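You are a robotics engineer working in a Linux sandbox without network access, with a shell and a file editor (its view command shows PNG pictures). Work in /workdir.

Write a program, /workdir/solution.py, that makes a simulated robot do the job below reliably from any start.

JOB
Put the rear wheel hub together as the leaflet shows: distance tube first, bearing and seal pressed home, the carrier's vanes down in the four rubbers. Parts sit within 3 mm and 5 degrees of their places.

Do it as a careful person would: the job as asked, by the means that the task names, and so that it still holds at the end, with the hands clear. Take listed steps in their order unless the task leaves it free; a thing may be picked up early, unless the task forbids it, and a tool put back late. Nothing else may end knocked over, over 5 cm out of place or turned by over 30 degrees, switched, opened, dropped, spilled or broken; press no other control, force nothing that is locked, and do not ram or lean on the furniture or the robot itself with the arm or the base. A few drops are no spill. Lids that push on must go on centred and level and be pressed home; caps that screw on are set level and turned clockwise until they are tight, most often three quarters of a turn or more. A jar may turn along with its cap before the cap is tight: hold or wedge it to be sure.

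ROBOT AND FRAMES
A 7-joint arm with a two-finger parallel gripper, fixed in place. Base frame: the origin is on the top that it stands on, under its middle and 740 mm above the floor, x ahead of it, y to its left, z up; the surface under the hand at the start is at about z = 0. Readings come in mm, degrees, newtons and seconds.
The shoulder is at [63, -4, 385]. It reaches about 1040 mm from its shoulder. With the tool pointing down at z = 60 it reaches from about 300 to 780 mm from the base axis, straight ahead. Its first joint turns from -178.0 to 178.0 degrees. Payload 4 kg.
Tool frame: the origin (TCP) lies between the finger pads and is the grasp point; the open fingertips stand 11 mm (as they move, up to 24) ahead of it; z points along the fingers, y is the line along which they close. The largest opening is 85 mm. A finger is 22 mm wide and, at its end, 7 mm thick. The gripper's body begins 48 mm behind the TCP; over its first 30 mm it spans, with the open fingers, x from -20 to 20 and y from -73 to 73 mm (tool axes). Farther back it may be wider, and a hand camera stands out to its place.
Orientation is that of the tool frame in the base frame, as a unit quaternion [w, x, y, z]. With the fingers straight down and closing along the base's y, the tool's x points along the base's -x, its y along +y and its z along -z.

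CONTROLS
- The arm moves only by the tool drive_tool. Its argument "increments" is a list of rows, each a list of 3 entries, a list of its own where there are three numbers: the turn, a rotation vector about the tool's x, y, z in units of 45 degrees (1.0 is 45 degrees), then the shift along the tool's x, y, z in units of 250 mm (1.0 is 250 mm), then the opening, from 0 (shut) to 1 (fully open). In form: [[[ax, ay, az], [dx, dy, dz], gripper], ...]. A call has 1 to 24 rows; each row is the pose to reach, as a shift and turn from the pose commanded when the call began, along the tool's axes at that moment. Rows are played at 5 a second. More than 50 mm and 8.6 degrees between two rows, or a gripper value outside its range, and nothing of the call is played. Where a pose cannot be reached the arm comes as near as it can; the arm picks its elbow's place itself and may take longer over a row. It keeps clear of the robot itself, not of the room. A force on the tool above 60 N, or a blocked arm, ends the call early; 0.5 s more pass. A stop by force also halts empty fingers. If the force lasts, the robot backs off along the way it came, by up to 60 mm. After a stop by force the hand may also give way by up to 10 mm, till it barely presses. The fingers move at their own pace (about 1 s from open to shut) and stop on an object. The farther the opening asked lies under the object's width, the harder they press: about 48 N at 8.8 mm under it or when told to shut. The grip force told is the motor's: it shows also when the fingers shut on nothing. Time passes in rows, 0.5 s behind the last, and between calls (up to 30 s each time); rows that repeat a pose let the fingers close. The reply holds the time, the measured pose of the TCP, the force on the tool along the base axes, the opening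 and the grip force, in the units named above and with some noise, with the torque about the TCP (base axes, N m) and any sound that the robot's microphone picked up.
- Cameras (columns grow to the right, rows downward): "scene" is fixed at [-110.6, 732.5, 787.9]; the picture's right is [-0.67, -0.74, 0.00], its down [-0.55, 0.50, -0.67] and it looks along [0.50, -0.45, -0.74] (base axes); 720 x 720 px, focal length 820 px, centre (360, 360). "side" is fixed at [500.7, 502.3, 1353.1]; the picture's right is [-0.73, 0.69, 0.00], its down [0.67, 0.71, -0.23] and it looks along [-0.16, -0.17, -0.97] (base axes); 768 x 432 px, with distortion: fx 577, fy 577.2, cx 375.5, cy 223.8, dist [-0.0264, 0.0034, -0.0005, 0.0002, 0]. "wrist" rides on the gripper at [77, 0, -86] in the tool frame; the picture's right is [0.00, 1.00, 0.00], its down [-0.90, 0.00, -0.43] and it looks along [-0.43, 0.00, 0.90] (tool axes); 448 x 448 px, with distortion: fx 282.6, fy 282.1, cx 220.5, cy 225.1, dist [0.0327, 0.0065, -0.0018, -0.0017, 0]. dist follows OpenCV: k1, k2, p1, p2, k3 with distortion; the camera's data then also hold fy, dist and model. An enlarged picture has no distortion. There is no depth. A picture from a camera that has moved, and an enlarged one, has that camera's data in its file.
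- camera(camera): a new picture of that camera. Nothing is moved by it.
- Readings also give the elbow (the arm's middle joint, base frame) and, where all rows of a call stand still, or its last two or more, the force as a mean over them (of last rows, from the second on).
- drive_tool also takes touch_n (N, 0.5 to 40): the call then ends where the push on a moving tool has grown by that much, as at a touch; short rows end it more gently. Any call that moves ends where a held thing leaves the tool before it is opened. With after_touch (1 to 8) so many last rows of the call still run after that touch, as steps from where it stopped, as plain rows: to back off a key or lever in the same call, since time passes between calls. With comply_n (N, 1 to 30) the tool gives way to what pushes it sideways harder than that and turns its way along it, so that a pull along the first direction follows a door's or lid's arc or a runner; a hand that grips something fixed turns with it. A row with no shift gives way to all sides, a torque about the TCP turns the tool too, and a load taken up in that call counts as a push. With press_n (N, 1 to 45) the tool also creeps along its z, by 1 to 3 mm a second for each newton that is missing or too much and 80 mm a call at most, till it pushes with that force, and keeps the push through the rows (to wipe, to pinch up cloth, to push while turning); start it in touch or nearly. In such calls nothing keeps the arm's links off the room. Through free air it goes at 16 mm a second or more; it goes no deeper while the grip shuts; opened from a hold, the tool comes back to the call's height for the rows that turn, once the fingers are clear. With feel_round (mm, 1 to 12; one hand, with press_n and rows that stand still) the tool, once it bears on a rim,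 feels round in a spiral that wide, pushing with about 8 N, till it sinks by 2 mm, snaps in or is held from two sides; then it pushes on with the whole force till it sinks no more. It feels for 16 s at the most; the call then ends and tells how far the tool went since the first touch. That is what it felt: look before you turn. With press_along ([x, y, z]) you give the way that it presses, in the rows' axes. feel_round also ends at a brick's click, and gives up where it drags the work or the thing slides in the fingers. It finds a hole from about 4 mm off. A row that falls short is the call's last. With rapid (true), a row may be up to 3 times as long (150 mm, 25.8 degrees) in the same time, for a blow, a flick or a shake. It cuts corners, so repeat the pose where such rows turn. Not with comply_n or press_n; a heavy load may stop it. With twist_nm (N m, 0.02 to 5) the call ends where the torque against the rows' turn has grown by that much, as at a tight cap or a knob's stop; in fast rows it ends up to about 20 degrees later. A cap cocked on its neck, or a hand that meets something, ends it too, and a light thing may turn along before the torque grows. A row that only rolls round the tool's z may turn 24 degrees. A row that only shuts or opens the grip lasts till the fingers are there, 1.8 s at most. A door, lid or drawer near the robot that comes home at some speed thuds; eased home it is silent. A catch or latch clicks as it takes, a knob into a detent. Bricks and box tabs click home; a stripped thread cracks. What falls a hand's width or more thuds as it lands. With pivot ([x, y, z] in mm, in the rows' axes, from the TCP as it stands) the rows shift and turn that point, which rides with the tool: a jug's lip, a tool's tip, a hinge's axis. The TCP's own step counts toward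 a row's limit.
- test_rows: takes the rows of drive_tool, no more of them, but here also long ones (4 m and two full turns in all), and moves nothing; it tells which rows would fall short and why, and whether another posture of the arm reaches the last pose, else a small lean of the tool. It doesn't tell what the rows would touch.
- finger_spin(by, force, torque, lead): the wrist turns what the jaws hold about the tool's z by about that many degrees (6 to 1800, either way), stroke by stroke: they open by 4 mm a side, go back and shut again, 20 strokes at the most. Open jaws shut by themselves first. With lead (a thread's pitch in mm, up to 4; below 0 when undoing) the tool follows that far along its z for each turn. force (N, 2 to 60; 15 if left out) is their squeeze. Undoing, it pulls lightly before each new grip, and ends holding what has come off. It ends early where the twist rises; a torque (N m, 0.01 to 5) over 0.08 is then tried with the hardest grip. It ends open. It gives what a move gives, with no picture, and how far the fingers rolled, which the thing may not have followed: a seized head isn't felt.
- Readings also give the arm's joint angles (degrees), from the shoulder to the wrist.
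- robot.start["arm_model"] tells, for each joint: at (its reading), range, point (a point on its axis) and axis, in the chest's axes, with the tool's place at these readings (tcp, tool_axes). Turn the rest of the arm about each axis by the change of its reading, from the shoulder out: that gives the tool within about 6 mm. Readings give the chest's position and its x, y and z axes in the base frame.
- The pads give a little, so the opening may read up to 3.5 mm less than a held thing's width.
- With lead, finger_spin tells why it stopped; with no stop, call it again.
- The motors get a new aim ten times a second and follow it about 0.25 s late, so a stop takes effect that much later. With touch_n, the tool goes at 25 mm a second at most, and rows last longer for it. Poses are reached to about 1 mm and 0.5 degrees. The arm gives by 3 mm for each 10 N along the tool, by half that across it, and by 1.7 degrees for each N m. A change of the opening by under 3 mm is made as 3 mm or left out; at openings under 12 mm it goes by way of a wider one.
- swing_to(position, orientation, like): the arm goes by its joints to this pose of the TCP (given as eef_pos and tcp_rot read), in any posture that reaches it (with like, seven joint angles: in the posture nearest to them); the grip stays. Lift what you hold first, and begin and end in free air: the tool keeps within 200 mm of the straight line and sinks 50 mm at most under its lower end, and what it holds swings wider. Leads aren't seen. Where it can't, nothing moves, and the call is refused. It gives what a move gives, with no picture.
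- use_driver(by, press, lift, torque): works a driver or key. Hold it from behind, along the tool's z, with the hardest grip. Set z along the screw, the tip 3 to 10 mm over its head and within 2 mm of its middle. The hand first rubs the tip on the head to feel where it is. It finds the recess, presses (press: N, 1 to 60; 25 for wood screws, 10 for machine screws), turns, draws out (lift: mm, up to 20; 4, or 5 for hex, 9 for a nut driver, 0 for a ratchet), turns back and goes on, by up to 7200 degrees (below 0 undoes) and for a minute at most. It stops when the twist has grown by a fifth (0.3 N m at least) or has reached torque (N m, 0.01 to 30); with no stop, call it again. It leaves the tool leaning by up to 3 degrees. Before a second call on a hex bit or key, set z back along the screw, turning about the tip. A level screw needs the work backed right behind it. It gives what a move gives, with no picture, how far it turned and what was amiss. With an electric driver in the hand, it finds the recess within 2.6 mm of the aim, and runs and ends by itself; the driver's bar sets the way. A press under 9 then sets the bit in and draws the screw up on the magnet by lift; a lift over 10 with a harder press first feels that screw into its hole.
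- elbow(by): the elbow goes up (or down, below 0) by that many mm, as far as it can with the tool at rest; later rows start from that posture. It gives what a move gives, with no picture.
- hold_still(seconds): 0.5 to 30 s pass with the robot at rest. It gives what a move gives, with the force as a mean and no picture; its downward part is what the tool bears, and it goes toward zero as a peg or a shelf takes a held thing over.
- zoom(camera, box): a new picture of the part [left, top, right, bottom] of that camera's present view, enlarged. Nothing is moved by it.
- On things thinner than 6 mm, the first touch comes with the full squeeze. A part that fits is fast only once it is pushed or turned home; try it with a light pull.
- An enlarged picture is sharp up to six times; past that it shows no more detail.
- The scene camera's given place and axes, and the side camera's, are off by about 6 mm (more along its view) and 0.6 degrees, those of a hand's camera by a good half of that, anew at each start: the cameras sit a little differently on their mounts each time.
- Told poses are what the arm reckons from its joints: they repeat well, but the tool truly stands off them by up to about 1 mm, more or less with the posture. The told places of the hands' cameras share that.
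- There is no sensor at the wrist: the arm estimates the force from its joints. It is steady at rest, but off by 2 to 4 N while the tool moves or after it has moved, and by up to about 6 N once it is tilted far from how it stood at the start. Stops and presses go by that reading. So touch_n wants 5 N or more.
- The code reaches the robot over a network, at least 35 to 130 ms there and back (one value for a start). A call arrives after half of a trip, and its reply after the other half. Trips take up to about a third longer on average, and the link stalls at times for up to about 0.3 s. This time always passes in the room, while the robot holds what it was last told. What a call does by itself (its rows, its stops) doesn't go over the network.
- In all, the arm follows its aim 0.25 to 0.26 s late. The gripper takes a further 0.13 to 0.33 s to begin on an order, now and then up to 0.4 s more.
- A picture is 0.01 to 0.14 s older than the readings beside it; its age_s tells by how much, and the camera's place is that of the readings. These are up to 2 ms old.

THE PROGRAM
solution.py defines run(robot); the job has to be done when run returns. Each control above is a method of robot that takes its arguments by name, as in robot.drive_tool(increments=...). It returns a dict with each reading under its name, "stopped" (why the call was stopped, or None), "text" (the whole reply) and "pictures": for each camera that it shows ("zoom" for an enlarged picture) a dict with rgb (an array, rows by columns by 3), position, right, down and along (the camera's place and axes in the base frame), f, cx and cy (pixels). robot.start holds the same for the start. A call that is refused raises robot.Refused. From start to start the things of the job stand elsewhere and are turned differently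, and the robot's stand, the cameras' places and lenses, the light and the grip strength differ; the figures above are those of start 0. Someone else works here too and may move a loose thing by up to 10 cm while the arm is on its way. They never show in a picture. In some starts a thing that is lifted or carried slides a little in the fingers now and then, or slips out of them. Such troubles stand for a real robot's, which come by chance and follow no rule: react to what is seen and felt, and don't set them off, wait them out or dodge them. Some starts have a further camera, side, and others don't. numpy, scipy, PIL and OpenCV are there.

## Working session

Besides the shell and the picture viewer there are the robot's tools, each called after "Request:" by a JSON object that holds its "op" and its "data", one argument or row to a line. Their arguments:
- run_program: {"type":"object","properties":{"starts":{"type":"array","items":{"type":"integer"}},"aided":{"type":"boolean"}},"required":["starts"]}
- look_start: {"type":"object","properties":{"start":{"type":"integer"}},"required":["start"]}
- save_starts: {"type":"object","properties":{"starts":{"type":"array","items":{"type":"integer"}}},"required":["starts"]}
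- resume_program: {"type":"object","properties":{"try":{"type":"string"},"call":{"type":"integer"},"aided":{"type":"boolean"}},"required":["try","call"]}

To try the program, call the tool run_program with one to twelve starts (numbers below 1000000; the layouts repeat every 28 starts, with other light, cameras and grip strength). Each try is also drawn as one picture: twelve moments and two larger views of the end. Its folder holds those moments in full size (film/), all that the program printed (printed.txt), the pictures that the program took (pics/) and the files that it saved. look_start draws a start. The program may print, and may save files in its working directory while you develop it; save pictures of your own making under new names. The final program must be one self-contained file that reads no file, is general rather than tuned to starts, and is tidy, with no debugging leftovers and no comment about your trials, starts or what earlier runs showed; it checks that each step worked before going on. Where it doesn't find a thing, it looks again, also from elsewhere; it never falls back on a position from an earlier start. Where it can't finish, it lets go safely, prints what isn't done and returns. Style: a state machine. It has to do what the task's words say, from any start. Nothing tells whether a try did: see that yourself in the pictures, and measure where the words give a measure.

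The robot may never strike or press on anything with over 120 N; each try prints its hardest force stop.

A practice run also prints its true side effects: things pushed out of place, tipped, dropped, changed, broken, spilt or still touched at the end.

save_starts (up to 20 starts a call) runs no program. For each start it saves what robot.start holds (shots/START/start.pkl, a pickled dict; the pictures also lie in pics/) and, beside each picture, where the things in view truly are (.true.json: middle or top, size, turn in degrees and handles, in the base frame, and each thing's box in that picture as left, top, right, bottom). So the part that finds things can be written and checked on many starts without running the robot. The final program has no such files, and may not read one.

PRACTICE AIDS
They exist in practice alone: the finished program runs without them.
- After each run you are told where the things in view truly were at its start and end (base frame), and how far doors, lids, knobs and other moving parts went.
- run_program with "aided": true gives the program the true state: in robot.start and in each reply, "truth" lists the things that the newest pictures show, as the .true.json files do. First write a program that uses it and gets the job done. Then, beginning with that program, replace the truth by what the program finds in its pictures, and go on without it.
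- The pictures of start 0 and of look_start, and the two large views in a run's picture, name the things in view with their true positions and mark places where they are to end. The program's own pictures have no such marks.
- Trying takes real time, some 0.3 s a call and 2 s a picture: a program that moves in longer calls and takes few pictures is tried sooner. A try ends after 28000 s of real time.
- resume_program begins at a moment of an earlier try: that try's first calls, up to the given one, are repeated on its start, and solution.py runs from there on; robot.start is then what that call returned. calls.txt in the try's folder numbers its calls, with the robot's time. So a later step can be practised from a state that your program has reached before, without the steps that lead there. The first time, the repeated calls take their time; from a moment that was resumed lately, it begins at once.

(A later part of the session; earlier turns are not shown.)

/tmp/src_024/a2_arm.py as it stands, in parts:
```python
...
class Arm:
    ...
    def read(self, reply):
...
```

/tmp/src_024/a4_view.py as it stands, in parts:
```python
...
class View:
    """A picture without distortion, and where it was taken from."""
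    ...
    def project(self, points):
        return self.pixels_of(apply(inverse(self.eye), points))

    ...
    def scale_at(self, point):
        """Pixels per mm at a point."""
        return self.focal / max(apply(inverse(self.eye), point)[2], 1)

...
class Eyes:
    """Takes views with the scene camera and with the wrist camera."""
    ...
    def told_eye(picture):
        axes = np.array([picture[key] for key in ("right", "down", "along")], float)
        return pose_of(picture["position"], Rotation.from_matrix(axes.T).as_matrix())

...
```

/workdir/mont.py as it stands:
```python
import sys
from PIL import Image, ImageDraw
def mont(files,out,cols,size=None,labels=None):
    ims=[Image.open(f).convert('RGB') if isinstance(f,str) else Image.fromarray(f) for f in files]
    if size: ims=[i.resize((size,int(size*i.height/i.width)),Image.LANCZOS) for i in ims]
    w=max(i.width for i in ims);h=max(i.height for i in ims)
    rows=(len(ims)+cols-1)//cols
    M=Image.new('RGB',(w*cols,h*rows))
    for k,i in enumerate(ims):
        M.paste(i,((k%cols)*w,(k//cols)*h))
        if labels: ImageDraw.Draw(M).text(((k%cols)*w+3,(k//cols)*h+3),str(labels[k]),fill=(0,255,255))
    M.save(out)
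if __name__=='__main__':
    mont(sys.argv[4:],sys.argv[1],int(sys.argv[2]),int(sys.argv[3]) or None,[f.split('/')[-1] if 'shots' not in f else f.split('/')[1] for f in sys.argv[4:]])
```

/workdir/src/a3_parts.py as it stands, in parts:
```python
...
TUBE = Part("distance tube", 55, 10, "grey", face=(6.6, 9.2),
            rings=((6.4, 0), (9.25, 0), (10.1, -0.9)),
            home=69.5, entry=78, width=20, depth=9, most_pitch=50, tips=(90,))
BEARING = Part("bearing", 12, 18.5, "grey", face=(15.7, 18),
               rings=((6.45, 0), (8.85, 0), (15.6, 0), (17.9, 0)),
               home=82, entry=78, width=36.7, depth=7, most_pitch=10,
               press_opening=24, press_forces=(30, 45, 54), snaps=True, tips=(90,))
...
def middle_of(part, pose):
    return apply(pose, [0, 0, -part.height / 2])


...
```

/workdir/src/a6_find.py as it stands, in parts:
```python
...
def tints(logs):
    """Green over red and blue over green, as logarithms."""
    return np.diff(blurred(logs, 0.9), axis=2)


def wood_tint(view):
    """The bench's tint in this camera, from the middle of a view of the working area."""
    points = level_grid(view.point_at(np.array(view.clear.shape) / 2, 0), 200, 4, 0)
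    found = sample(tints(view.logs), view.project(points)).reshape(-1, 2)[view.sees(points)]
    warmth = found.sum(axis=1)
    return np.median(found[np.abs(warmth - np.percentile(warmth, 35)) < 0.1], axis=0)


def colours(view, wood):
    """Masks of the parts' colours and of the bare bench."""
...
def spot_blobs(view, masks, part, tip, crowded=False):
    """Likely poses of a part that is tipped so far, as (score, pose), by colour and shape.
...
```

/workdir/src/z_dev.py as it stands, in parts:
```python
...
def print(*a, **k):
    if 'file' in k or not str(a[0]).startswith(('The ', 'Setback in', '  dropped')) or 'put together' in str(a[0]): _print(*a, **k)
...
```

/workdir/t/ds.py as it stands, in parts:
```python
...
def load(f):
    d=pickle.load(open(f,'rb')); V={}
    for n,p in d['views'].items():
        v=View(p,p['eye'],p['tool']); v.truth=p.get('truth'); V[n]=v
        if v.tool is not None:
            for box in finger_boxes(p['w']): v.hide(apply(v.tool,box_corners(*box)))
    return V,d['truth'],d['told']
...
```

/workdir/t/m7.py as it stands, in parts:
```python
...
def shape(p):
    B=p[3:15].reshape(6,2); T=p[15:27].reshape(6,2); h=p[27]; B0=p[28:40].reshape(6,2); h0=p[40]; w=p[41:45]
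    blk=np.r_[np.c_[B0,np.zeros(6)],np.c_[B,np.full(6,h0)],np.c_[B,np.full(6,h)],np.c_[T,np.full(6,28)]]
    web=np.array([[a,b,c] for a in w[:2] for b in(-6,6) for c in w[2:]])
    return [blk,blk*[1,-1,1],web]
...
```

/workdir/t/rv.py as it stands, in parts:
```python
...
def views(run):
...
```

```bash
cd /workdir && sed -n '/ 151.5 /,/ 376.0 /p' runs/035_start116/log.txt | cut -c1-200 | head -70; sed -n '1,25p' runs/035_start116/log.txt | cut -c1-160
```

```text
 151.5    travel [ 387.5 -241.1  302.1] y-36.2 l14.7 q [-30  11   8 118  -3  37   4]
 151.5    fit_standing hub [ 426.7 -269.2   78. ] y7.5 l0.0 moved [ 0.1 -0.3  0. ] s0.60 err [ 0.7  0.8 -0. ] yaw -172.0 tilt 0 f023
 151.5    turn 7.5 s0.83
 151.5    fit_standing distance tube [ 427.8 -270.8   69.5] y7.5 l0.0 moved [ 1.  -1.5  0. ] s0.62 err [-301.2  121.2   14. ] yaw 121.0 tilt 0 f024
 151.5    stray None f025 [('tube', array([ 302.3, -122.8,   28. ]), 0)]
 151.5 FIND_PART distance tube call 106
 157.2    travel [ -50.3 -243.1  300.1] y-87.0 l10.0 q [-76  10  40 120  -2  61  30]
 157.2    note wrist [('coll', 0.85, 80, -194), ('tube', 0.55, -82, -178), ('rubb', 0.27, 99, -260)]
 157.2    fit_standing distance tube [ -83.4 -178.4   55. ] y0.0 l0.0 moved [-0.6  0.4  0. ] s0.36 err [-812.4  213.6   -0.5] yaw 121.0 tilt 0 f026
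 164.7    travel [ -63.4 -201.   299.8] y131.4 l24.9 q [ -64   11   39  125   15   62 -134]
 164.7    fit_standing distance tube [ -80.1 -176.1   55. ] y0.0 l0.0 moved [3.3 2.3 0. ] s0.03 err [-809.1  215.9   -0.5] yaw 121.0 tilt 0 f027
 171.4    travel [  21. -266.  300.] y-39.8 l9.9 q [-76   7  15 122   7  57  47]
 171.4    note wrist [('tube', 0.35, -60, -179)]
 171.4    fit_standing distance tube [ -64.7 -175.1   55. ] y0.0 l0.0 moved [-3.8  4.3  0. ] s0.33 err [-793.7  216.9   -0.5] yaw 121.0 tilt 0 f028
 178.5    travel [ -13.5 -227.4  299.6] y134.8 l20.0 q [ -62   10   33  123   11   62 -137]
 178.5    fit_standing distance tube [ -67.5 -173.3   55. ] y0.0 l0.0 moved [-2.8  1.7  0. ] s0.03 err [-796.5  218.7   -0.5] yaw 121.0 tilt 0 f029
 186.4    travel [ 610.9 -321.1  299.6] y-30.2 l30.1 q [-39  33 -14  92  18  27 -15]
 186.4    note wrist [('tube', 0.74, 727, -391), ('rubb', 0.43, 458, -157), ('seal', 0.37, 574, -385)]
 186.4    note scene [('rubb', 0.89, 101, -257), ('rubb', 0.83, 251, -241), ('coll', 0.81, 80, -192), ('tube', 0.35, -54, -183), ('tube', 0.25, -44, -192)]
 186.4    note wrist [('tube', 0.88, 728, -391)]
 186.4    note scene [('rubb', 0.74, 251, -241), ('rubb', 0.73, 368, -415), ('bear', 0.69, 507, -412)]
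 186.4    note wrist []
 186.4    note scene [('rubb', 0.74, 347, -117), ('rubb', 0.69, 251, -242), ('rubb', 0.32, 610, -146)]
 186.4    note wrist [('tube', 0.88, 728, -391)]
 186.4    note scene [('tube', 0.86, 727, -390), ('rubb', 0.78, 252, -241), ('carr', 0.7, 662, -177), ('bear', 0.7, 507, -412), ('seal', 0.68, 575, -389)]
 186.4    note wrist [('seal', 0.47, 576, -385), ('bear', 0.24, 507, -411)]
 198.0    travel [ 584.2 -305.6  300.1] y-30.5 l39.9 q [-33  27  -4 109  22   5 -21]
 198.0    note wrist [('tube', 0.78, 727, -392), ('seal', 0.47, 573, -386)]
 198.0    fit_standing distance tube [ 727.8 -393.1   55. ] y0.0 l0.0 moved [ 0.6 -0.5  0. ] s0.76 err [-1.2 -1.1 -0.5] yaw 121.0 tilt 0 f030
 198.0 PLAN_GRASP distance tube call 135
 200.3    travel [ 702.2 -376.2  298.7] y-30.3 l25.1 q [-37  49 -16  58  16  49  -9]
 200.3    grasp yaw 330 pitch -16 tipping 0 w 20 aside 0 direct 1 t0.0 gaps 99 44 solid 148
 200.3 APPROACH distance tube call 137
 203.8    travel [ 726.1 -389.3   98.7] y-29.8 l15.9 q [-34  72 -10  42  12  51  -5]
 203.8    fit_standing distance tube [ 729.2 -391.8   55. ] y0.0 l0.0 moved [1.4 1.3 0. ] s0.84 err [ 0.2  0.2 -0.5] yaw 121.0 tilt 0 f031
 206.9    settle res [ 0.  -0.3  0.4] [-0.1  0.3 -0.1]
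 208.3    lower left 0.6 push 0.8 at [ 727.2 -390.    88.2] off [0.3 0.5] 
 208.3    fit_standing distance tube [ 729.2 -392.2   55. ] y0.0 l0.0 moved [-0.  -0.3  0. ] s0.83 err [ 0.2 -0.2 -0.5] yaw 121.0 tilt 0 f032
 212.3    settle res [-0.1  0.5 -0.2] [ 0.2 -0.1 -0. ]
 214.1    lower left -0.6 push 0.8 at [ 727.  -391.4   69. ] off [ 0.1 -0.5] 
 214.1 TAKE distance tube call 150
 215.9    grip (0.0,) w 20.0 f 38 
 217.1 CARRY distance tube call 152
 218.4    ~ drive_tool heard  stop stopped in row 4: the held thing left the tool; the commanded pose is now the measured one w 0.0 [726.5, -390.9, 141.6]
 218.4 !! SETBACK it is not in the fingers
 218.4 RECOVER distance tube call 153
 219.5    grip (0.0,) w 0.0 f 30 
 221.1    grip (6.0,) w 6.0 f 0 
 223.5 INSPECT_HUB distance tube call 156
 226.6    travel [ 386.6 -239.9  299.7] y-36.1 l15.3 q [-47  12 -12 118   5  36  -4]
 226.6    fit_standing hub [ 426.2 -269.    78. ] y7.5 l0.0 moved [-0.5  0.2  0. ] s0.58 err [ 0.2  1.  -0. ] yaw -172.0 tilt 0 f033
 226.6    turn 7.5 s0.82
 226.6    fit_standing distance tube [ 427.  -269.2   69.5] y7.5 l0.0 moved [ 0.8 -0.3  0. ] s0.61 err [-340.   117.8   32. ] yaw 98.0 tilt 90 f034
 226.6    stray None f035 [('tube', array([ 340.8, -118. ,   10. ]), 90)]
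 226.6 FIND_PART distance tube call 158
 231.3    travel [ -52.1 -243.9  299.4] y-87.1 l10.1 q [-95  10  18 119   2  61  25]
 231.3    note wrist [('coll', 0.85, 80, -195), ('tube', 0.55, -83, -179), ('rubb', 0.27, 86, -258)]
 231.3    fit_standing distance tube [ -83.8 -178.4   55. ] y0.0 l0.0 moved [-0.7  0.6  0. ] s0.37 err [-850.8  208.6   17.5] yaw 98.0 tilt 90 f036
 237.0    travel [ -64.  -201.8  299.1] y131.3 l24.9 q [ -68   11   35  125   16   62 -135]
 237.0    fit_standing distance tube [ -86.8 -177.5   55. ] y0.0 l0.0 moved [-3.1  0.9  0. ] s0.03 err [-853.8  209.5   17.5] yaw 98.0 tilt 90 f037
 243.7    travel [  20.1 -266.4  299.2] y-39.8 l9.9 q [-82   8   9 122   8  58  47]
 243.7    note wrist [('tube', 0.34, -61, -179)]
 243.7    fit_standing distance tube [ -65.2 -175.6   55. ] y0.0 l0.0 moved [-3.9  4.   0. ] s0.33 err [-832.2  211.4   17.5] yaw 98.0 tilt 90 f038
 250.8    travel [ -14.4 -227.9  299.1] y134.4 l20.0 q [ -63   10   31  123   11   62 -138]
 250.8    fit_standing distance tube [ -65.6 -170.9   55. ] y0.0 l0.0 moved [-0.4  4.7  0. ] s0.03 err [-832.6  216.1   17.5] yaw 98.0 tilt 90 f039
 259.5    travel [ 613.8 -324.2  299.5] y-30.4 l30.3 q [-41  34 -16  91  22  28 -18]
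 259.5    note wrist [('rubb', 0.45, 462, -160), ('seal', 0.39, 575, -385)]
 259.5    note scene [('rubb', 0.89, 101, -257), ('coll', 0.84, 80, -191), ('rubb', 0.82, 251, -241), ('tube', 0.34, -54, -182), ('tube', 0.27, -43, -192)]
 259.5    note wrist [('tube', 0.32, 738, -392)]
 259.5    note scene [('rubb', 0.74, 251, -241), ('rubb', 0.73, 368, -415), ('bear', 0.67, 508, -412)]
   0.0 FIND_HUB distance tube call 2
   6.3    travel [ 449.2 -308.5  300. ] y-38.5 l5.2 q [-53  29 -22  91  13  57 -11]
   6.3 CALIBRATE distance tube call 6
  10.2    travel [ 435.1 -275.9  200.1] y-36.4 l0.4 q [-39  35  -4  99   3  46  -3]
  11.9    travel [ 435.1 -275.9  124.5] y-36.4 l0.4 q [-38  43  -3 102   4  35  -3]
  17.1    travel [ 435.5 -276.   124.8] y53.6 l0.3 q [-40  43  -6 102   7  34  84]
  18.8    travel [ 368.4 -282.5  190.1] y53.7 l0.2 q [-48  32  -8 109   6  39  90]
  26.5    travel [ 421.7 -210.3  190. ] y-126.3 l0.2 q [-26  32   7 110  -6  39 -90]
  28.2    travel [ 435.1 -276.6  124.8] y-126.3 l0.1 q [-33  43   5 102  -6  35 -84]
  32.4    travel [ 435.3 -275.9  149.7] y-36.3 l21.9 q [-36  35   1 125  31  -2 -30]
  32.4    fit_standing hub [ 426.9 -268.8   78. ] y0.0 l0.0 moved [0.5 0.8 0. ] s0.68 err [ 0.9  1.2 -0. ] yaw -172.0 tilt 0 f001
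  32.4    fit_standing hub [ 426.4 -269.7   78. ] y0.0 l0.0 moved [-0.  -0.1  0. ] s0.59 err [ 0.4  0.3 -0. ] yaw -172.0 tilt 0 f002
  32.4    fit_standing hub [ 426.3 -269.6   78. ] y0.0 l0.0 moved [-0.1  0.   0. ] s0.65 err [ 0.3  0.4 -0. ] yaw -172.0 tilt 0 f003
  32.4    fit_standing hub [ 426.5 -269.6   78. ] y0.0 l0.0 moved [ 0.1 -0.   0. ] s0.68 err [ 0.5  0.4 -0. ] yaw -172.0 tilt 0 f004
  32.4    fit_standing hub [ 426.2 -269.4   78. ] y0.0 l0.0 moved [-0.1  0.2  0. ] s0.66 err [ 0.2  0.6 -0. ] yaw -172.0 tilt 0 f005
  32.4    fit_standing hub [ 426.5 -269.6   78. ] y0.0 l0.0 moved [ 0.1 -0.1  0. ] s0.57 err [ 0.5  0.4 -0. ] yaw -172.0 tilt 0 f006
  32.4    fit_standing hub [ 425.9 -270.3   78. ] y0.0 l0.0 moved [-0.4 -0.7  0. ] s0.69 err [-0.1 -0.3 -0. ] yaw -172.0 tilt 0 f007
  32.4 !! SETBACK the views of the hub do not agree
  32.4 RECOVER distance tube call 24
  34.4    grip (85.0,) w 85.2 f 0 
  35.6    grip (91.2,) w 85.2 f 0 
  38.0 FIND_HUB distance tube call 27
  40.9    travel [ 449.8 -307.2  299.8] y-38.2 l5.1 q [-50  29 -18  91  11  57  -9]
  40.9 CALIBRATE distance tube call 31
  45.7    travel [ 436.  -275.9  200.3] y-36.1 l0.3 q [-35  35   2 100  -2  45   2]
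```

```bash
cd /workdir && sed -n '/ 259.5 /,/ 376.0 /p' runs/035_start116/log.txt | grep -vE "note scene|note wrist \[\]" | cut -c1-160 | head -40;  ls runs/035_start114/pics | sed -n '40,60p'; python3 - <<'E'
import pickle
for r in ('035_start114','035_start116'):
    v=pickle.load(open(f'/workdir/runs/{r}/views.pkl','rb'))
    print(r,[(x['n'],x['tag'],x['pic']) for x in v if 33<=x['n']<=46])
E
```

```text
 259.5    travel [ 613.8 -324.2  299.5] y-30.4 l30.3 q [-41  34 -16  91  22  28 -18]
 259.5    note wrist [('rubb', 0.45, 462, -160), ('seal', 0.39, 575, -385)]
 259.5    note wrist [('tube', 0.32, 738, -392)]
 259.5    note wrist [('tube', 0.32, 738, -392)]
 259.5    note wrist [('seal', 0.48, 575, -385)]
 271.2    travel [ 574.2 -294.5  299.5] y-29.7 l40.2 q [-33  25  -4 112  26   3 -26]
 271.2    note wrist [('seal', 0.5, 573, -385)]
 274.4    travel [ 448.7 -285.3  299.7] y-36.1 l10.1 q [-52  25 -22  99  13  49 -12]
 274.4    note wrist [('bear', 0.81, 507, -413), ('rubb', 0.74, 349, -113), ('coll', 0.72, 82, -188), ('rubb', 0.69, 367, -414), ('rubb', 0.67, 253, -240), ('ru
 286.0    travel [ 701.9 -301.8  299.5] y-25.1 l15.1 q [-30  50 -12  51  11  64  -6]
 286.0    note wrist [('carr', 0.58, 664, -176), ('seal', 0.5, 577, -386)]
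 286.0    note wrist [('carr', 0.59, 664, -176)]
 286.0    note wrist [('tube', 0.39, 739, -390)]
 286.0    note wrist [('seal', 0.61, 577, -386), ('rubb', 0.33, 390, -133)]
 299.1    travel [613.4 -54.1 299.6] y-5.5 l10.0 q [-16  33 -17  84  12  55  -9]
 299.1    note wrist [('rubb', 0.74, 346, -113), ('carr', 0.65, 664, -177), ('carr', 0.28, 586, -21)]
 299.1    note wrist [('carr', 0.65, 664, -177)]
 299.1    note wrist [('rubb', 0.81, 347, -113)]
 311.4    travel [344.6 -24.1 299.2] y-4.9 l4.8 q [-22  10 -19 119   4  57  -4]
 311.4    note wrist [('rubb', 0.84, 251, -238), ('rubb', 0.74, 346, -114), ('rubb', 0.39, 97, -252), ('tube', 0.24, 142, -242)]
 311.4    note wrist [('rubb', 0.86, 250, -239), ('rubb', 0.75, 346, -113)]
 311.4    note wrist [('rubb', 0.42, 97, -253), ('tube', 0.31, 286, 18), ('tube', 0.27, 250, -224)]
 323.8    travel [ 302.1 -286.5  299.7] y-49.6 l0.1 q [-49  16   1 109   0  55   0]
 323.8    note wrist [('rubb', 0.77, 253, -241), ('rubb', 0.77, 102, -255), ('rubb', 0.74, 349, -115), ('coll', 0.39, 98, -198)]
 327.3    travel [388.   27.3 299.2] y4.5 l0.3 q [-14  12 -22 116   6  53  -7]
 327.3    note wrist [('rubb', 0.8, 346, -111)]
 332.2    travel [ 168.1 -319.5  300. ] y-71.2 l0.3 q [-62  12  11 115  -3  53   4]
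 332.2    note wrist [('rubb', 0.9, 101, -257), ('coll', 0.85, 82, -191), ('rubb', 0.8, 254, -243)]
 334.0    travel [ 168.5 -265.9  299.5] y-67.6 l4.8 q [-59   9  10 119  -2  57   2]
 334.0    note wrist [('rubb', 0.85, 101, -257), ('coll', 0.81, 82, -191), ('rubb', 0.78, 350, -117), ('rubb', 0.76, 254, -243)]
 334.0    note wrist [('rubb', 0.78, 350, -116), ('rubb', 0.78, 254, -243)]
 334.0    note wrist [('coll', 0.26, 83, -190)]
 334.0    note wrist [('coll', 0.87, 82, -191), ('rubb', 0.77, 101, -257)]
 334.0    note wrist [('coll', 0.87, 82, -190), ('tube', 0.27, -46, -179)]
 346.3    travel [ 277.1 -512.9  300.3] y-67.1 l10.1 q [-62  32   9  85  -6  54   5]
 346.3    note wrist [('rubb', 0.72, 103, -257), ('rubb', 0.69, 255, -243), ('rubb', 0.68, 370, -418), ('coll', 0.46, 96, -212), ('tube', 0.45, 487, -431), ('be
 346.3    note wrist [('rubb', 0.69, 370, -417), ('bear', 0.57, 509, -417)]
 346.3    note wrist [('rubb', 0.83, 255, -242), ('rubb', 0.75, 370, -417), ('coll', 0.37, 96, -211)]
 346.3    note wrist [('rubb', 0.89, 103, -258), ('coll', 0.41, 95, -211)]
 360.0    travel [ 560.5 -396.7  299.6] y24.8 l0.4 q [-43  52 -12  46   9  82  59]
040_zoom.png
041_zoom.json
041_zoom.png
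044_zoom.json
044_zoom.png
045_zoom.json
045_zoom.png
047_zoom.json
047_zoom.png
051_zoom.json
051_zoom.png
056_zoom.json
056_zoom.png
064_zoom.json
064_zoom.png
075_zoom.json
075_zoom.png
099_zoom.json
099_zoom.png
103_zoom.json
103_zoom.png
035_start114 [(33, 'standing_tube', 57), (34, 'standing_bearing', 59), (35, 'standing_bearing', 61), (36, 'standing_bearing', 62), (37, 'held_bearing', 63), (38, 'standing_hub', 64), (39, 'standing_bearing', 64), (41, 'standing_hub', 65), (42, 'standing_bearing', 65), (44, 'standing_hub', 145), (45, 'standing_bearing', 145)]
035_start116 [(33, 'standing_hub', 57), (34, 'standing_tube', 57), (36, 'standing_tube', 59), (37, 'standing_tube', 60), (38, 'standing_tube', 62), (39, 'standing_tube', 63), (40, 'standing_hub', 145), (41, 'standing_tube', 145), (43, 'standing_tube', 148), (44, 'standing_tube', 149), (45, 'standing_tube', 151), (46, 'standing_tube', 152)]
```

```bash
cd /workdir && ls runs/035_start114/pics | grep png | tr '\n' ' '; echo; ls runs/035_start116/pics | grep png | tr '\n' ' '; ls runs/035_start114 | tr '\n' ' '; grep -n zoom runs/035_start114/calls.txt | sed -n '62,70p' | cut -c1-150
```

```text
000_scene.png 000_side.png 000_wrist.png 001_scene.png 002_wrist.png 004_zoom.png 007_zoom.png 010_zoom.png 012_zoom.png 016_zoom.png 019_zoom.png 023_zoom.png 026_zoom.png 029_zoom.png 033_zoom.png 035_zoom.png 036_zoom.png 037_zoom.png 038_zoom.png 040_zoom.png 041_zoom.png 044_zoom.png 045_zoom.png 047_zoom.png 051_zoom.png 056_zoom.png 064_zoom.png 075_zoom.png 099_zoom.png 103_zoom.png 104_zoom.png 106_zoom.png 109_zoom.png 111_zoom.png 114_zoom.png 115_zoom.png 116_zoom.png 117_zoom.png 118_zoom.png 119_zoom.png 120_zoom.png 121_zoom.png 122_zoom.png 123_zoom.png 128_zoom.png 129_zoom.png 131_zoom.png 134_zoom.png 136_zoom.png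 138_zoom.png 140_zoom.png 166_zoom.png 169_zoom.png 170_zoom.png 172_zoom.png 175_zoom.png 182_zoom.png 188_zoom.png 194_zoom.png 216_zoom.png 218_zoom.png 219_zoom.png 221_zoom.png 224_zoom.png 229_zoom.png 235_zoom.png 245_zoom.png 261_zoom.png 263_zoom.png 264_zoom.png 265_zoom.png 266_zoom.png 267_zoom.png 268_zoom.png 269_zoom.png 270_zoom.png 271_zoom.png 272_zoom.png 275_zoom.png 277_zoom.png 278_zoom.png 279_zoom.png 280_zoom.png 281_zoom.png 282_zoom.png 284_zoom.png 285_zoom.png 286_zoom.png 287_zoom.png 288_zoom.png 289_zoom.png 290_zoom.png 291_zoom.png 293_zoom.png 294_zoom.png 296_zoom.png 299_zoom.png 300_zoom.png 301_zoom.png 302_zoom.png 303_zoom.png 304_zoom.png 305_zoom.png 306_zoom.png 307_zoom.png 308_zoom.png 311_zoom.png 312_zoom.png 313_zoom.png 314_zoom.png 315_zoom.png 316_zoom.png 317_zoom.png 318_zoom.png 319_zoom.png 320_zoom.png 322_zoom.png 323_zoom.png 324_zoom.png 325_zoom.png 326_zoom.png 327_zoom.png 328_zoom.png 329_zoom.png 330_zoom.png 331_zoom.png 334_zoom.png 335_zoom.png 336_zoom.png 337_zoom.png 338_zoom.png 339_zoom.png 340_zoom.png 341_zoom.png 342_zoom.png 343_zoom.png 345_zoom.png 346_zoom.png 347_zoom.png 348_zoom.png 349_zoom.png 350_zoom.png 351_zoom.png 352_zoom.png 354_zoom.png 355_zoom.png 357_zoom.png 359_zoom.png 361_zoom.png 364_zoom.png 365_zoom.png 366_zoom.png 367_zoom.png 368_zoom.png 369_zoom.png 370_zoom.png 371_zoom.png 372_zoom.png 373_zoom.png 376_zoom.png 378_zoom.png 379_zoom.png 380_zoom.png 381_zoom.png 382_zoom.png 383_zoom.png 385_zoom.png 386_zoom.png 387_zoom.png 388_zoom.png 389_zoom.png 390_zoom.png 391_zoom.png 392_zoom.png 393_zoom.png 394_zoom.png 397_zoom.png 398_zoom.png 399_zoom.png 400_zoom.png 401_zoom.png 402_zoom.png 403_zoom.png 404_zoom.png 405_zoom.png 406_zoom.png 408_zoom.png 409_zoom.png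 410_zoom.png 411_zoom.png 412_zoom.png 413_zoom.png 414_zoom.png 415_zoom.png 416_zoom.png 417_zoom.png 419_zoom.png 420_zoom.png 421_zoom.png 422_zoom.png 424_zoom.png 425_zoom.png 426_zoom.png 427_zoom.png 428_zoom.png 429_zoom.png 431_zoom.png 432_zoom.png 433_zoom.png 434_zoom.png 435_zoom.png 436_zoom.png 437_zoom.png 438_zoom.png 439_zoom.png 440_zoom.png 442_zoom.png 443_zoom.png 444_zoom.png 445_zoom.png 446_zoom.png 447_zoom.png 448_zoom.png 449_zoom.png 451_zoom.png 452_zoom.png 454_zoom.png 456_zoom.png 458_zoom.png 460_zoom.png 461_zoom.png 462_zoom.png 463_zoom.png 464_zoom.png 465_zoom.png 466_zoom.png 467_zoom.png 468_zoom.png 469_zoom.png 471_zoom.png 474_zoom.png 475_zoom.png 476_zoom.png 477_zoom.png 478_zoom.png 479_zoom.png 481_zoom.png 482_zoom.png 483_zoom.png 484_zoom.png 485_zoom.png 486_zoom.png 487_zoom.png 488_zoom.png 489_zoom.png 490_zoom.png 493_zoom.png 494_zoom.png 495_zoom.png 496_zoom.png 497_zoom.png 498_zoom.png 499_zoom.png 500_zoom.png 501_zoom.png 503_zoom.png 505_zoom.png 506_zoom.png 507_zoom.png 508_zoom.png 509_zoom.png 510_zoom.png 511_zoom.png 512_zoom.png 513_zoom.png 514_zoom.png 516_zoom.png 517_zoom.png 518_zoom.png 519_zoom.png 520_zoom.png 521_zoom.png 522_zoom.png 523_zoom.png 524_zoom.png 525_zoom.png 527_zoom.png 528_zoom.png 529_zoom.png 530_zoom.png 531_zoom.png 533_zoom.png 534_zoom.png 535_zoom.png 536_zoom.png 537_zoom.png 539_zoom.png 540_zoom.png 541_zoom.png 542_zoom.png 543_zoom.png 544_zoom.png 545_zoom.png 546_zoom.png 547_zoom.png 548_zoom.png 550_zoom.png 
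000_scene.png 000_side.png 000_wrist.png 001_scene.png 002_wrist.png 003_zoom.png 007_zoom.png 012_zoom.png 014_zoom.png 018_zoom.png 020_zoom.png 024_zoom.png 026_zoom.png 029_zoom.png 034_zoom.png 037_zoom.png 043_zoom.png 045_zoom.png 049_zoom.png 052_zoom.png 056_zoom.png 059_zoom.png 062_zoom.png 065_zoom.png 068_zoom.png 069_zoom.png 070_zoom.png 071_zoom.png 072_zoom.png 073_zoom.png 076_zoom.png 077_zoom.png 080_zoom.png 083_zoom.png 088_zoom.png 096_zoom.png 107_zoom.png 128_zoom.png 131_zoom.png 132_zoom.png 136_zoom.png 140_zoom.png 141_zoom.png 144_zoom.png 148_zoom.png 149_zoom.png 150_zoom.png 151_zoom.png 152_zoom.png 153_zoom.png 154_zoom.png 155_zoom.png 157_zoom.png 158_zoom.png 160_zoom.png 161_zoom.png 163_zoom.png 166_zoom.png 172_zoom.png 186_zoom.png 189_zoom.png 190_zoom.png 192_zoom.png 196_zoom.png 197_zoom.png 200_zoom.png 205_zoom.png 206_zoom.png 207_zoom.png 208_zoom.png 209_zoom.png 210_zoom.png 211_zoom.png 212_zoom.png 213_zoom.png 214_zoom.png 216_zoom.png 220_zoom.png 221_zoom.png 222_zoom.png 223_zoom.png 224_zoom.png 225_zoom.png 228_zoom.png 229_zoom.png 230_zoom.png 231_zoom.png 233_zoom.png 234_zoom.png 235_zoom.png 236_zoom.png 237_zoom.png 238_zoom.png 241_zoom.png 242_zoom.png 243_zoom.png 244_zoom.png 245_zoom.png 246_zoom.png 247_zoom.png 249_zoom.png 250_zoom.png 251_zoom.png 253_zoom.png 254_zoom.png 255_zoom.png 256_zoom.png 257_zoom.png 258_zoom.png 259_zoom.png 260_zoom.png 261_zoom.png 262_zoom.png 265_zoom.png 267_zoom.png 269_zoom.png 271_zoom.png 272_zoom.png 273_zoom.png 274_zoom.png 275_zoom.png 276_zoom.png 278_zoom.png 279_zoom.png 280_zoom.png 281_zoom.png 283_zoom.png 284_zoom.png 285_zoom.png 286_zoom.png 287_zoom.png 288_zoom.png 289_zoom.png 290_zoom.png 291_zoom.png 292_zoom.png 295_zoom.png 297_zoom.png 298_zoom.png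 299_zoom.png 300_zoom.png 301_zoom.png 302_zoom.png 303_zoom.png 304_zoom.png 305_zoom.png 306_zoom.png 308_zoom.png 310_zoom.png 313_zoom.png 314_zoom.png 316_zoom.png 319_zoom.png 320_zoom.png 323_zoom.png 328_zoom.png 329_zoom.png 330_zoom.png 331_zoom.png 332_zoom.png 333_zoom.png 334_zoom.png 335_zoom.png 336_zoom.png 337_zoom.png 340_zoom.png 341_zoom.png 342_zoom.png 343_zoom.png 344_zoom.png 346_zoom.png 348_zoom.png 349_zoom.png 350_zoom.png 351_zoom.png 352_zoom.png 353_zoom.png 354_zoom.png 355_zoom.png 356_zoom.png 357_zoom.png 359_zoom.png 362_zoom.png 363_zoom.png 364_zoom.png 365_zoom.png 366_zoom.png 367_zoom.png 368_zoom.png 369_zoom.png 370_zoom.png 371_zoom.png 373_zoom.png 374_zoom.png 375_zoom.png 376_zoom.png 377_zoom.png 378_zoom.png 379_zoom.png 380_zoom.png 381_zoom.png 382_zoom.png 385_zoom.png 387_zoom.png 389_zoom.png 390_zoom.png 391_zoom.png 392_zoom.png 393_zoom.png 394_zoom.png 395_zoom.png 396_zoom.png 397_zoom.png 398_zoom.png 400_zoom.png 401_zoom.png 402_zoom.png 403_zoom.png 404_zoom.png 405_zoom.png 406_zoom.png 407_zoom.png 408_zoom.png 409_zoom.png 412_zoom.png 414_zoom.png 415_zoom.png 416_zoom.png 417_zoom.png 418_zoom.png 419_zoom.png 420_zoom.png 421_zoom.png 422_zoom.png 423_zoom.png 425_zoom.png 427_zoom.png 430_zoom.png 431_zoom.png 433_zoom.png 437_zoom.png 438_zoom.png 439_zoom.png 440_zoom.png 441_zoom.png 442_zoom.png 443_zoom.png 444_zoom.png 445_zoom.png 446_zoom.png 448_zoom.png 449_zoom.png 451_zoom.png 452_zoom.png 453_zoom.png 454_zoom.png 456_zoom.png 457_zoom.png 458_zoom.png 459_zoom.png 460_zoom.png 461_zoom.png 462_zoom.png 463_zoom.png 464_zoom.png 465_zoom.png 467_zoom.png 468_zoom.png 469_zoom.png 470_zoom.png 471_zoom.png 472_zoom.png 473_zoom.png 474_zoom.png 475_zoom.png 476_zoom.png 479_zoom.png 480_zoom.png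 481_zoom.png 482_zoom.png 483_zoom.png 484_zoom.png 485_zoom.png 486_zoom.png 487_zoom.png 488_zoom.png 490_zoom.png 492_zoom.png 494_zoom.png 495_zoom.png 496_zoom.png 497_zoom.png 498_zoom.png 499_zoom.png 500_zoom.png 501_zoom.png 502_zoom.png 503_zoom.png 506_zoom.png 507_zoom.png 508_zoom.png 509_zoom.png 510_zoom.png 511_zoom.png 512_zoom.png 513_zoom.png 514_zoom.png 515_zoom.png 517_zoom.png 519_zoom.png 520_zoom.png 521_zoom.png 522_zoom.png 523_zoom.png 524_zoom.png 525_zoom.png 526_zoom.png 527_zoom.png 528_zoom.png calls.txt f001_standing_hub.jpg f002_standing_hub.jpg f003_standing_hub.jpg f004_standing_hub.jpg f005_standing_hub.jpg f006_standing_hub.jpg f007_standing_hub.jpg f008_standing_hub.jpg f009_standing_tube.jpg f010_standing_tube.jpg f011_standing_tube.jpg f012_held_tube.jpg f013_standing_hub.jpg f014_standing_tube.jpg f015_stray.pkl f015_stray.png f016_standing_hub.jpg f017_standing_tube.jpg f018_stray.pkl f018_stray.png f019_standing_tube.jpg f020_standing_tube.jpg f021_blob_tube.jpg f022_blob_tube.jpg f023_standing_hub.jpg f024_standing_tube.jpg f025_stray.pkl f025_stray.png f026_standing_tube.jpg f027_standing_tube.jpg f028_standing_tube.jpg f029_held_tube.jpg f030_held_tube.jpg f031_standing_hub.jpg f032_standing_hub.jpg f033_standing_tube.jpg f034_standing_bearing.jpg f035_standing_bearing.jpg f036_standing_bearing.jpg f037_held_bearing.jpg f038_standing_hub.jpg f039_standing_bearing.jpg f040_stray.pkl f040_stray.png f041_standing_hub.jpg f042_standing_bearing.jpg f043_stray.pkl f043_stray.png f044_standing_hub.jpg f045_standing_bearing.jpg f046_stray.pkl f046_stray.png f047_standing_hub.jpg f048_standing_bearing.jpg f049_stray.pkl f049_stray.png film film.png log.txt pics printed.txt solution.py views.pkl 211:211 310.9 s zoom
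225:225 341.0 s zoom
227:227 343.8 s zoom
228:228 345.1 s zoom
229:229 345.2 s zoom
230:230 346.6 s zoom
231:231 347.1 s zoom
232:232 349.0 s zoom
233:233 349.6 s zoom
```

```bash
cd /workdir && grep -n zoom runs/035_start116/calls.txt | awk '$2>255 && $2<300' | tr '\n' ';'; python3 mont.py /tmp/m.png 3 448 runs/035_start114/pics/{229,261,263}_zoom.png runs/035_start114/pics/{264,265,266}_zoom.png; ls runs/035_start114/pics | grep -E "^2[2-6].*png" | tr '\n' ' '
```

```text
174:174 259.6 s zoom;175:175 260.9 s zoom;176:176 261.1 s zoom;177:177 262.6 s zoom;178:178 263.2 s zoom;179:179 264.9 s zoom;180:180 265.3 s zoom;181:181 267.0 s zoom;182:182 267.6 s zoom;183:183 269.4 s zoom;185:185 271.3 s zoom;188:188 274.4 s zoom;189:189 275.8 s zoom;190:190 275.9 s zoom;191:191 277.4 s zoom;192:192 279.0 s zoom;193:193 280.7 s zoom;196:196 286.0 s zoom;197:197 287.2 s zoom;198:198 287.3 s zoom;199:199 288.8 s zoom;200:200 289.4 s zoom;201:201 290.9 s zoom;202:202 291.4 s zoom;203:203 292.9 s zoom;204:204 293.5 s zoom;205:205 295.2 s zoom;208:208 299.2 s zoom;221_zoom.png 224_zoom.png 229_zoom.png 235_zoom.png 245_zoom.png 261_zoom.png 263_zoom.png 264_zoom.png 265_zoom.png 266_zoom.png 267_zoom.png 268_zoom.png 269_zoom.png 
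```

View /tmp/m.png

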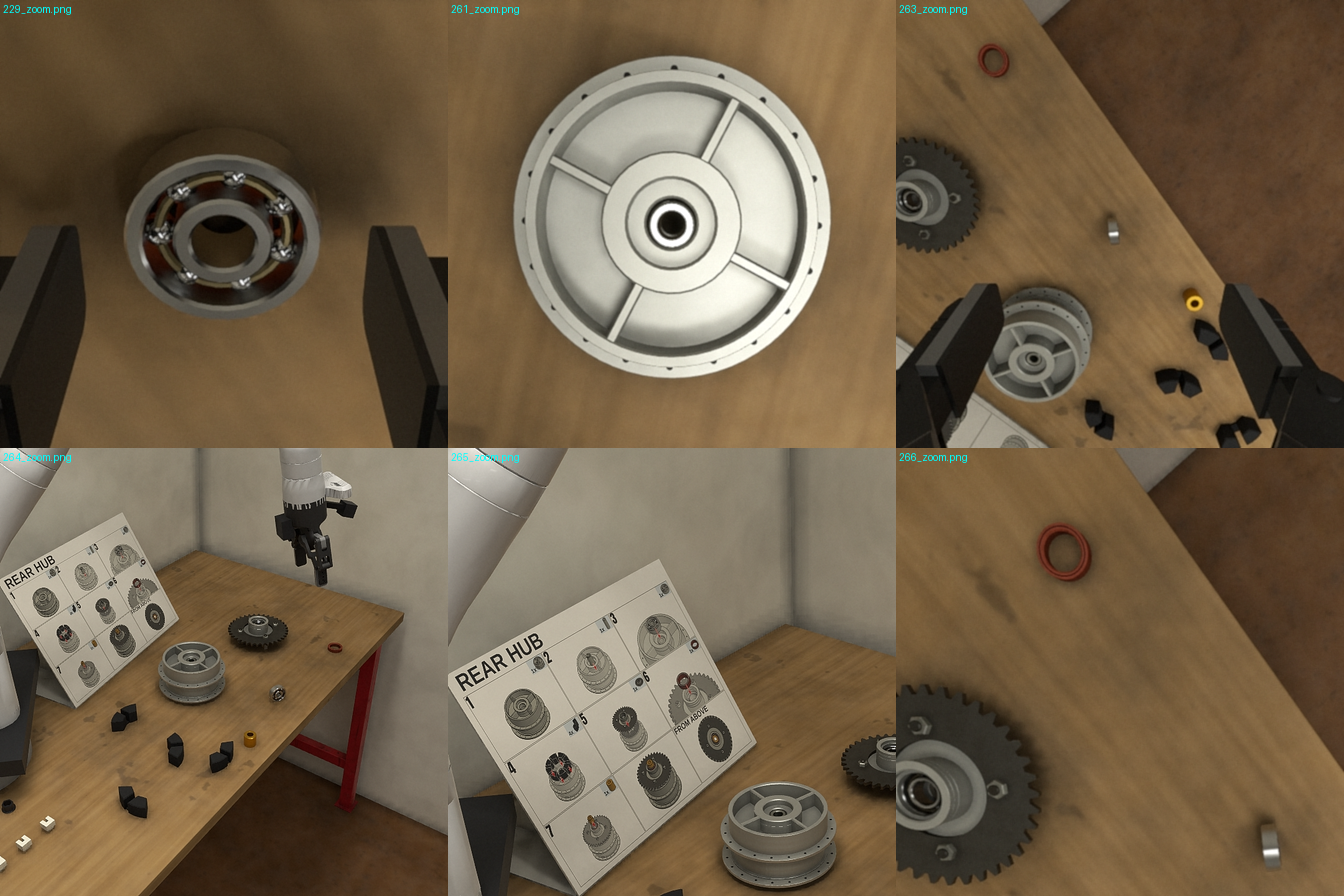

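```bash
cd /workdir && python3 mont.py /tmp/m.png 3 448 runs/035_start116/pics/{205,211,213,216,228,234}_zoom.png; cat t/rv.py | head -40
```

```text
import sys,glob,pickle,time,os; sys.path.insert(0,'/workdir')
exec(compile(''.join(open(f).read() for f in sorted(glob.glob('/workdir/src/a[1-9]*.py'))),'src','exec'))
from mont import mont
from PIL import Image
np.set_printoptions(suppress=True,linewidth=200,precision=2)
PARTS={p.name.split()[-1]:p for p in (HUB,TUBE,BEARING,RUBBER,CARRIER,SEAL,COLLAR)}
def P(p): return '%s y%.1f l%.1f' % (p[:3, 3], heading(p[:, 0]), lean_of(p))
def views(run):
    d=glob.glob('/workdir/runs/'+run+'*')[0]; D=pickle.load(open(d+'/views.pkl','rb')); pics=sorted(glob.glob(d+'/pics/*zoom*.png')); out={}
    for e in D:
        rgb=e['rgb'] if 'rgb' in e else np.array(Image.open(pics[e['pic']-3]).convert('RGB'))
        v=View(dict(rgb=rgb,f=e['f'],cx=e['c'][0]+.5,cy=e['c'][1]+.5),e['eye'],e['tool']); v.e=e
        if v.tool is not None:
            for box in finger_boxes(e['w'] or 25.3): v.hide(apply(v.tool,box_corners(*box)))
        out[e['n']]=v
    return out
def draw(v,o,pose,im=None,col=(0,255,0),k=1):
    if im is None: im=cv2.resize((255*(v.rgb/255)**.6).astype(np.uint8),None,fx=k,fy=k,interpolation=cv2.INTER_CUBIC)
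    for u in np.int32(np.round((v.project(apply(pose,o[:,0]))+.5)*k-.5)):
        if 0<=u[0]<im.shape[1] and 0<=u[1]<im.shape[0]: im[u[1],u[0]]=col
    return im
```

View /tmp/m.png

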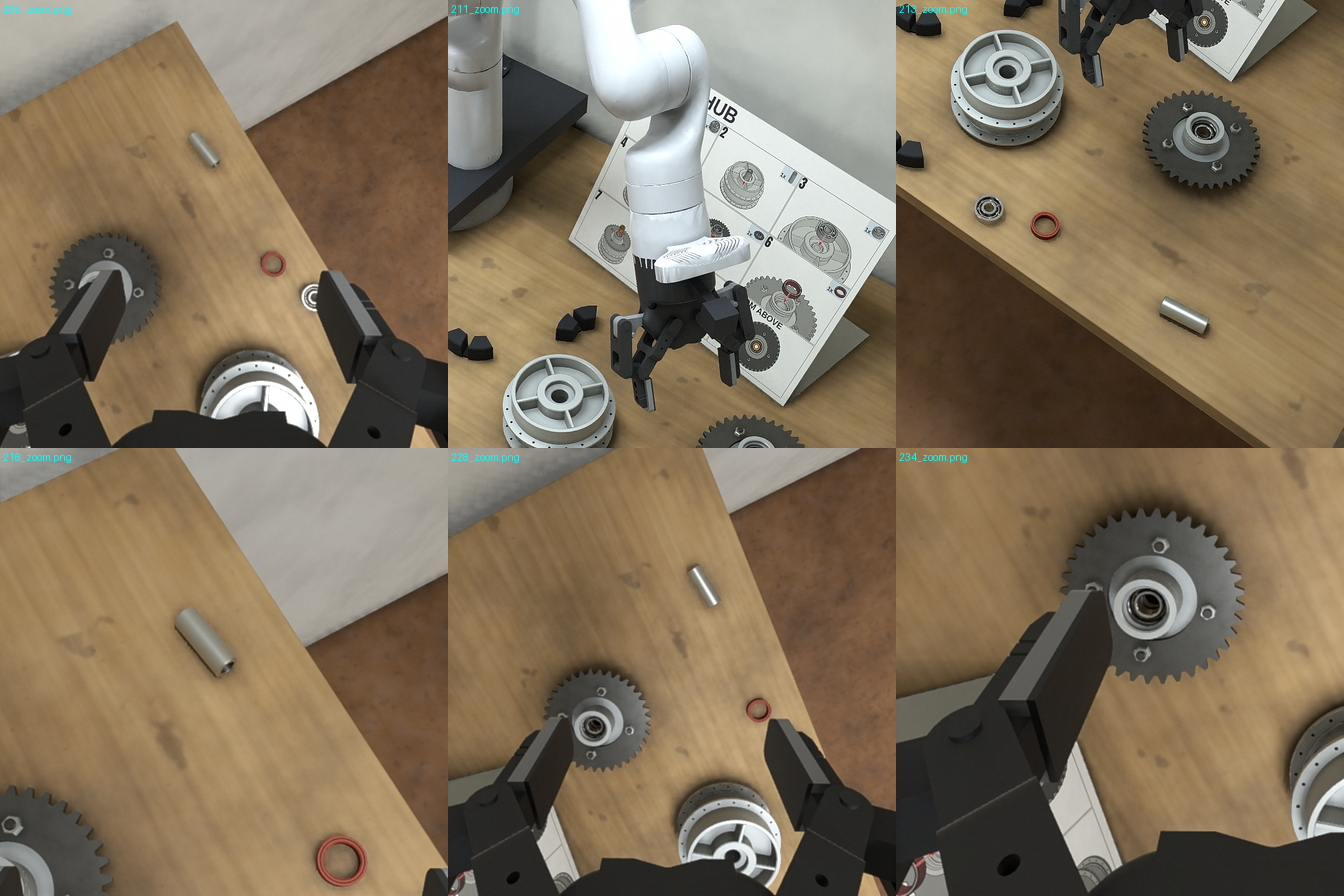

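```bash
cd /workdir && cat runs/035_start116/pics/213_zoom.json; cat > t/lying.py <<'E'
exec(open('/workdir/t/rv.py').read())
import json
def pic(run,n):
    f=glob.glob(f'/workdir/runs/{run}/pics/{n:03d}_*.png')[0]; j=json.load(open(f[:-3]+'json')); j['rgb']=np.array(Image.open(f).convert('RGB'))
    return View(j,Eyes.told_eye(j)),j
if __name__=='__main__':
    ims=[]
    for run,ns,part,c in (('035_start116',(205,212,213,216,228,235),TUBE,(767,-387,10)),('035_start114',(263,264,266),BEARING,(616,84,18))):
      for n in ns:
        v,j=pic(run,n); w=wood_tint(v); m=colours(v,w)
        r=spot_blobs(v,m,part,90)
        print(n,j.get('camera'),w,[(round(s,2),middle_of(part,p)) for s,p in r if np.linalg.norm(middle_of(part,p)-c)<40])
        u=np.int32(v.project(np.array(c,float))); h=int(50*v.scale_at(np.array(c,float)))
        t=(tints(v.logs)-w).sum(2)
        pad=lambda a:np.pad(a,((h,h),(h,h),(0,0)))[u[1]:u[1]+2*h,u[0]:u[0]+2*h]
        a=pad(v.rgb); b=pad(np.dstack([m['grey']*255,(t*400).clip(0,255),m['black']*255]).astype(np.uint8))
        if a.size and a.shape[0]==a.shape[1]: ims.append(np.vstack([cv2.resize(x,(170,170),interpolation=cv2.INTER_NEAREST) for x in (a,b)]))
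    Image.fromarray(np.hstack(ims)).save('/tmp/m.png')
E
python3 t/lying.py
```

```text
{"position": [851.1, -932.5, 1123.9], "right": [0.7838, 0.621, 0.0], "down": [0.4941, -0.6237, -0.6057], "along": [-0.3762, 0.4747, -0.7957], "f": 1665.8, "cx": 99.3, "cy": 99.3, "age_s": 0.022}205 None [-0.19 -0.31] [(0.17, array([ 761.96, -389.83,   10.  ]))]
212 None [-0.28 -0.31] [(0.75, array([ 762.27, -389.96,   10.  ]))]
213 None [-0.16 -0.32] [(0.47, array([ 750.98, -391.8 ,   10.  ]))]
216 None [-0.19 -0.33] [(0.35, array([ 763.43, -391.77,   10.  ]))]
228 None [-0.19 -0.31] [(0.37, array([ 764.92, -387.97,   10.  ]))]
235 None [ 0.03 -0.03] []
263 None [-0.24 -0.4 ] [(0.03, array([612.5 ,  85.93,  18.5 ]))]
264 None [-0.25 -0.44] []
266 None [-0.24 -0.41] [(0.13, array([615.84,  86.37,  18.5 ]))]
```

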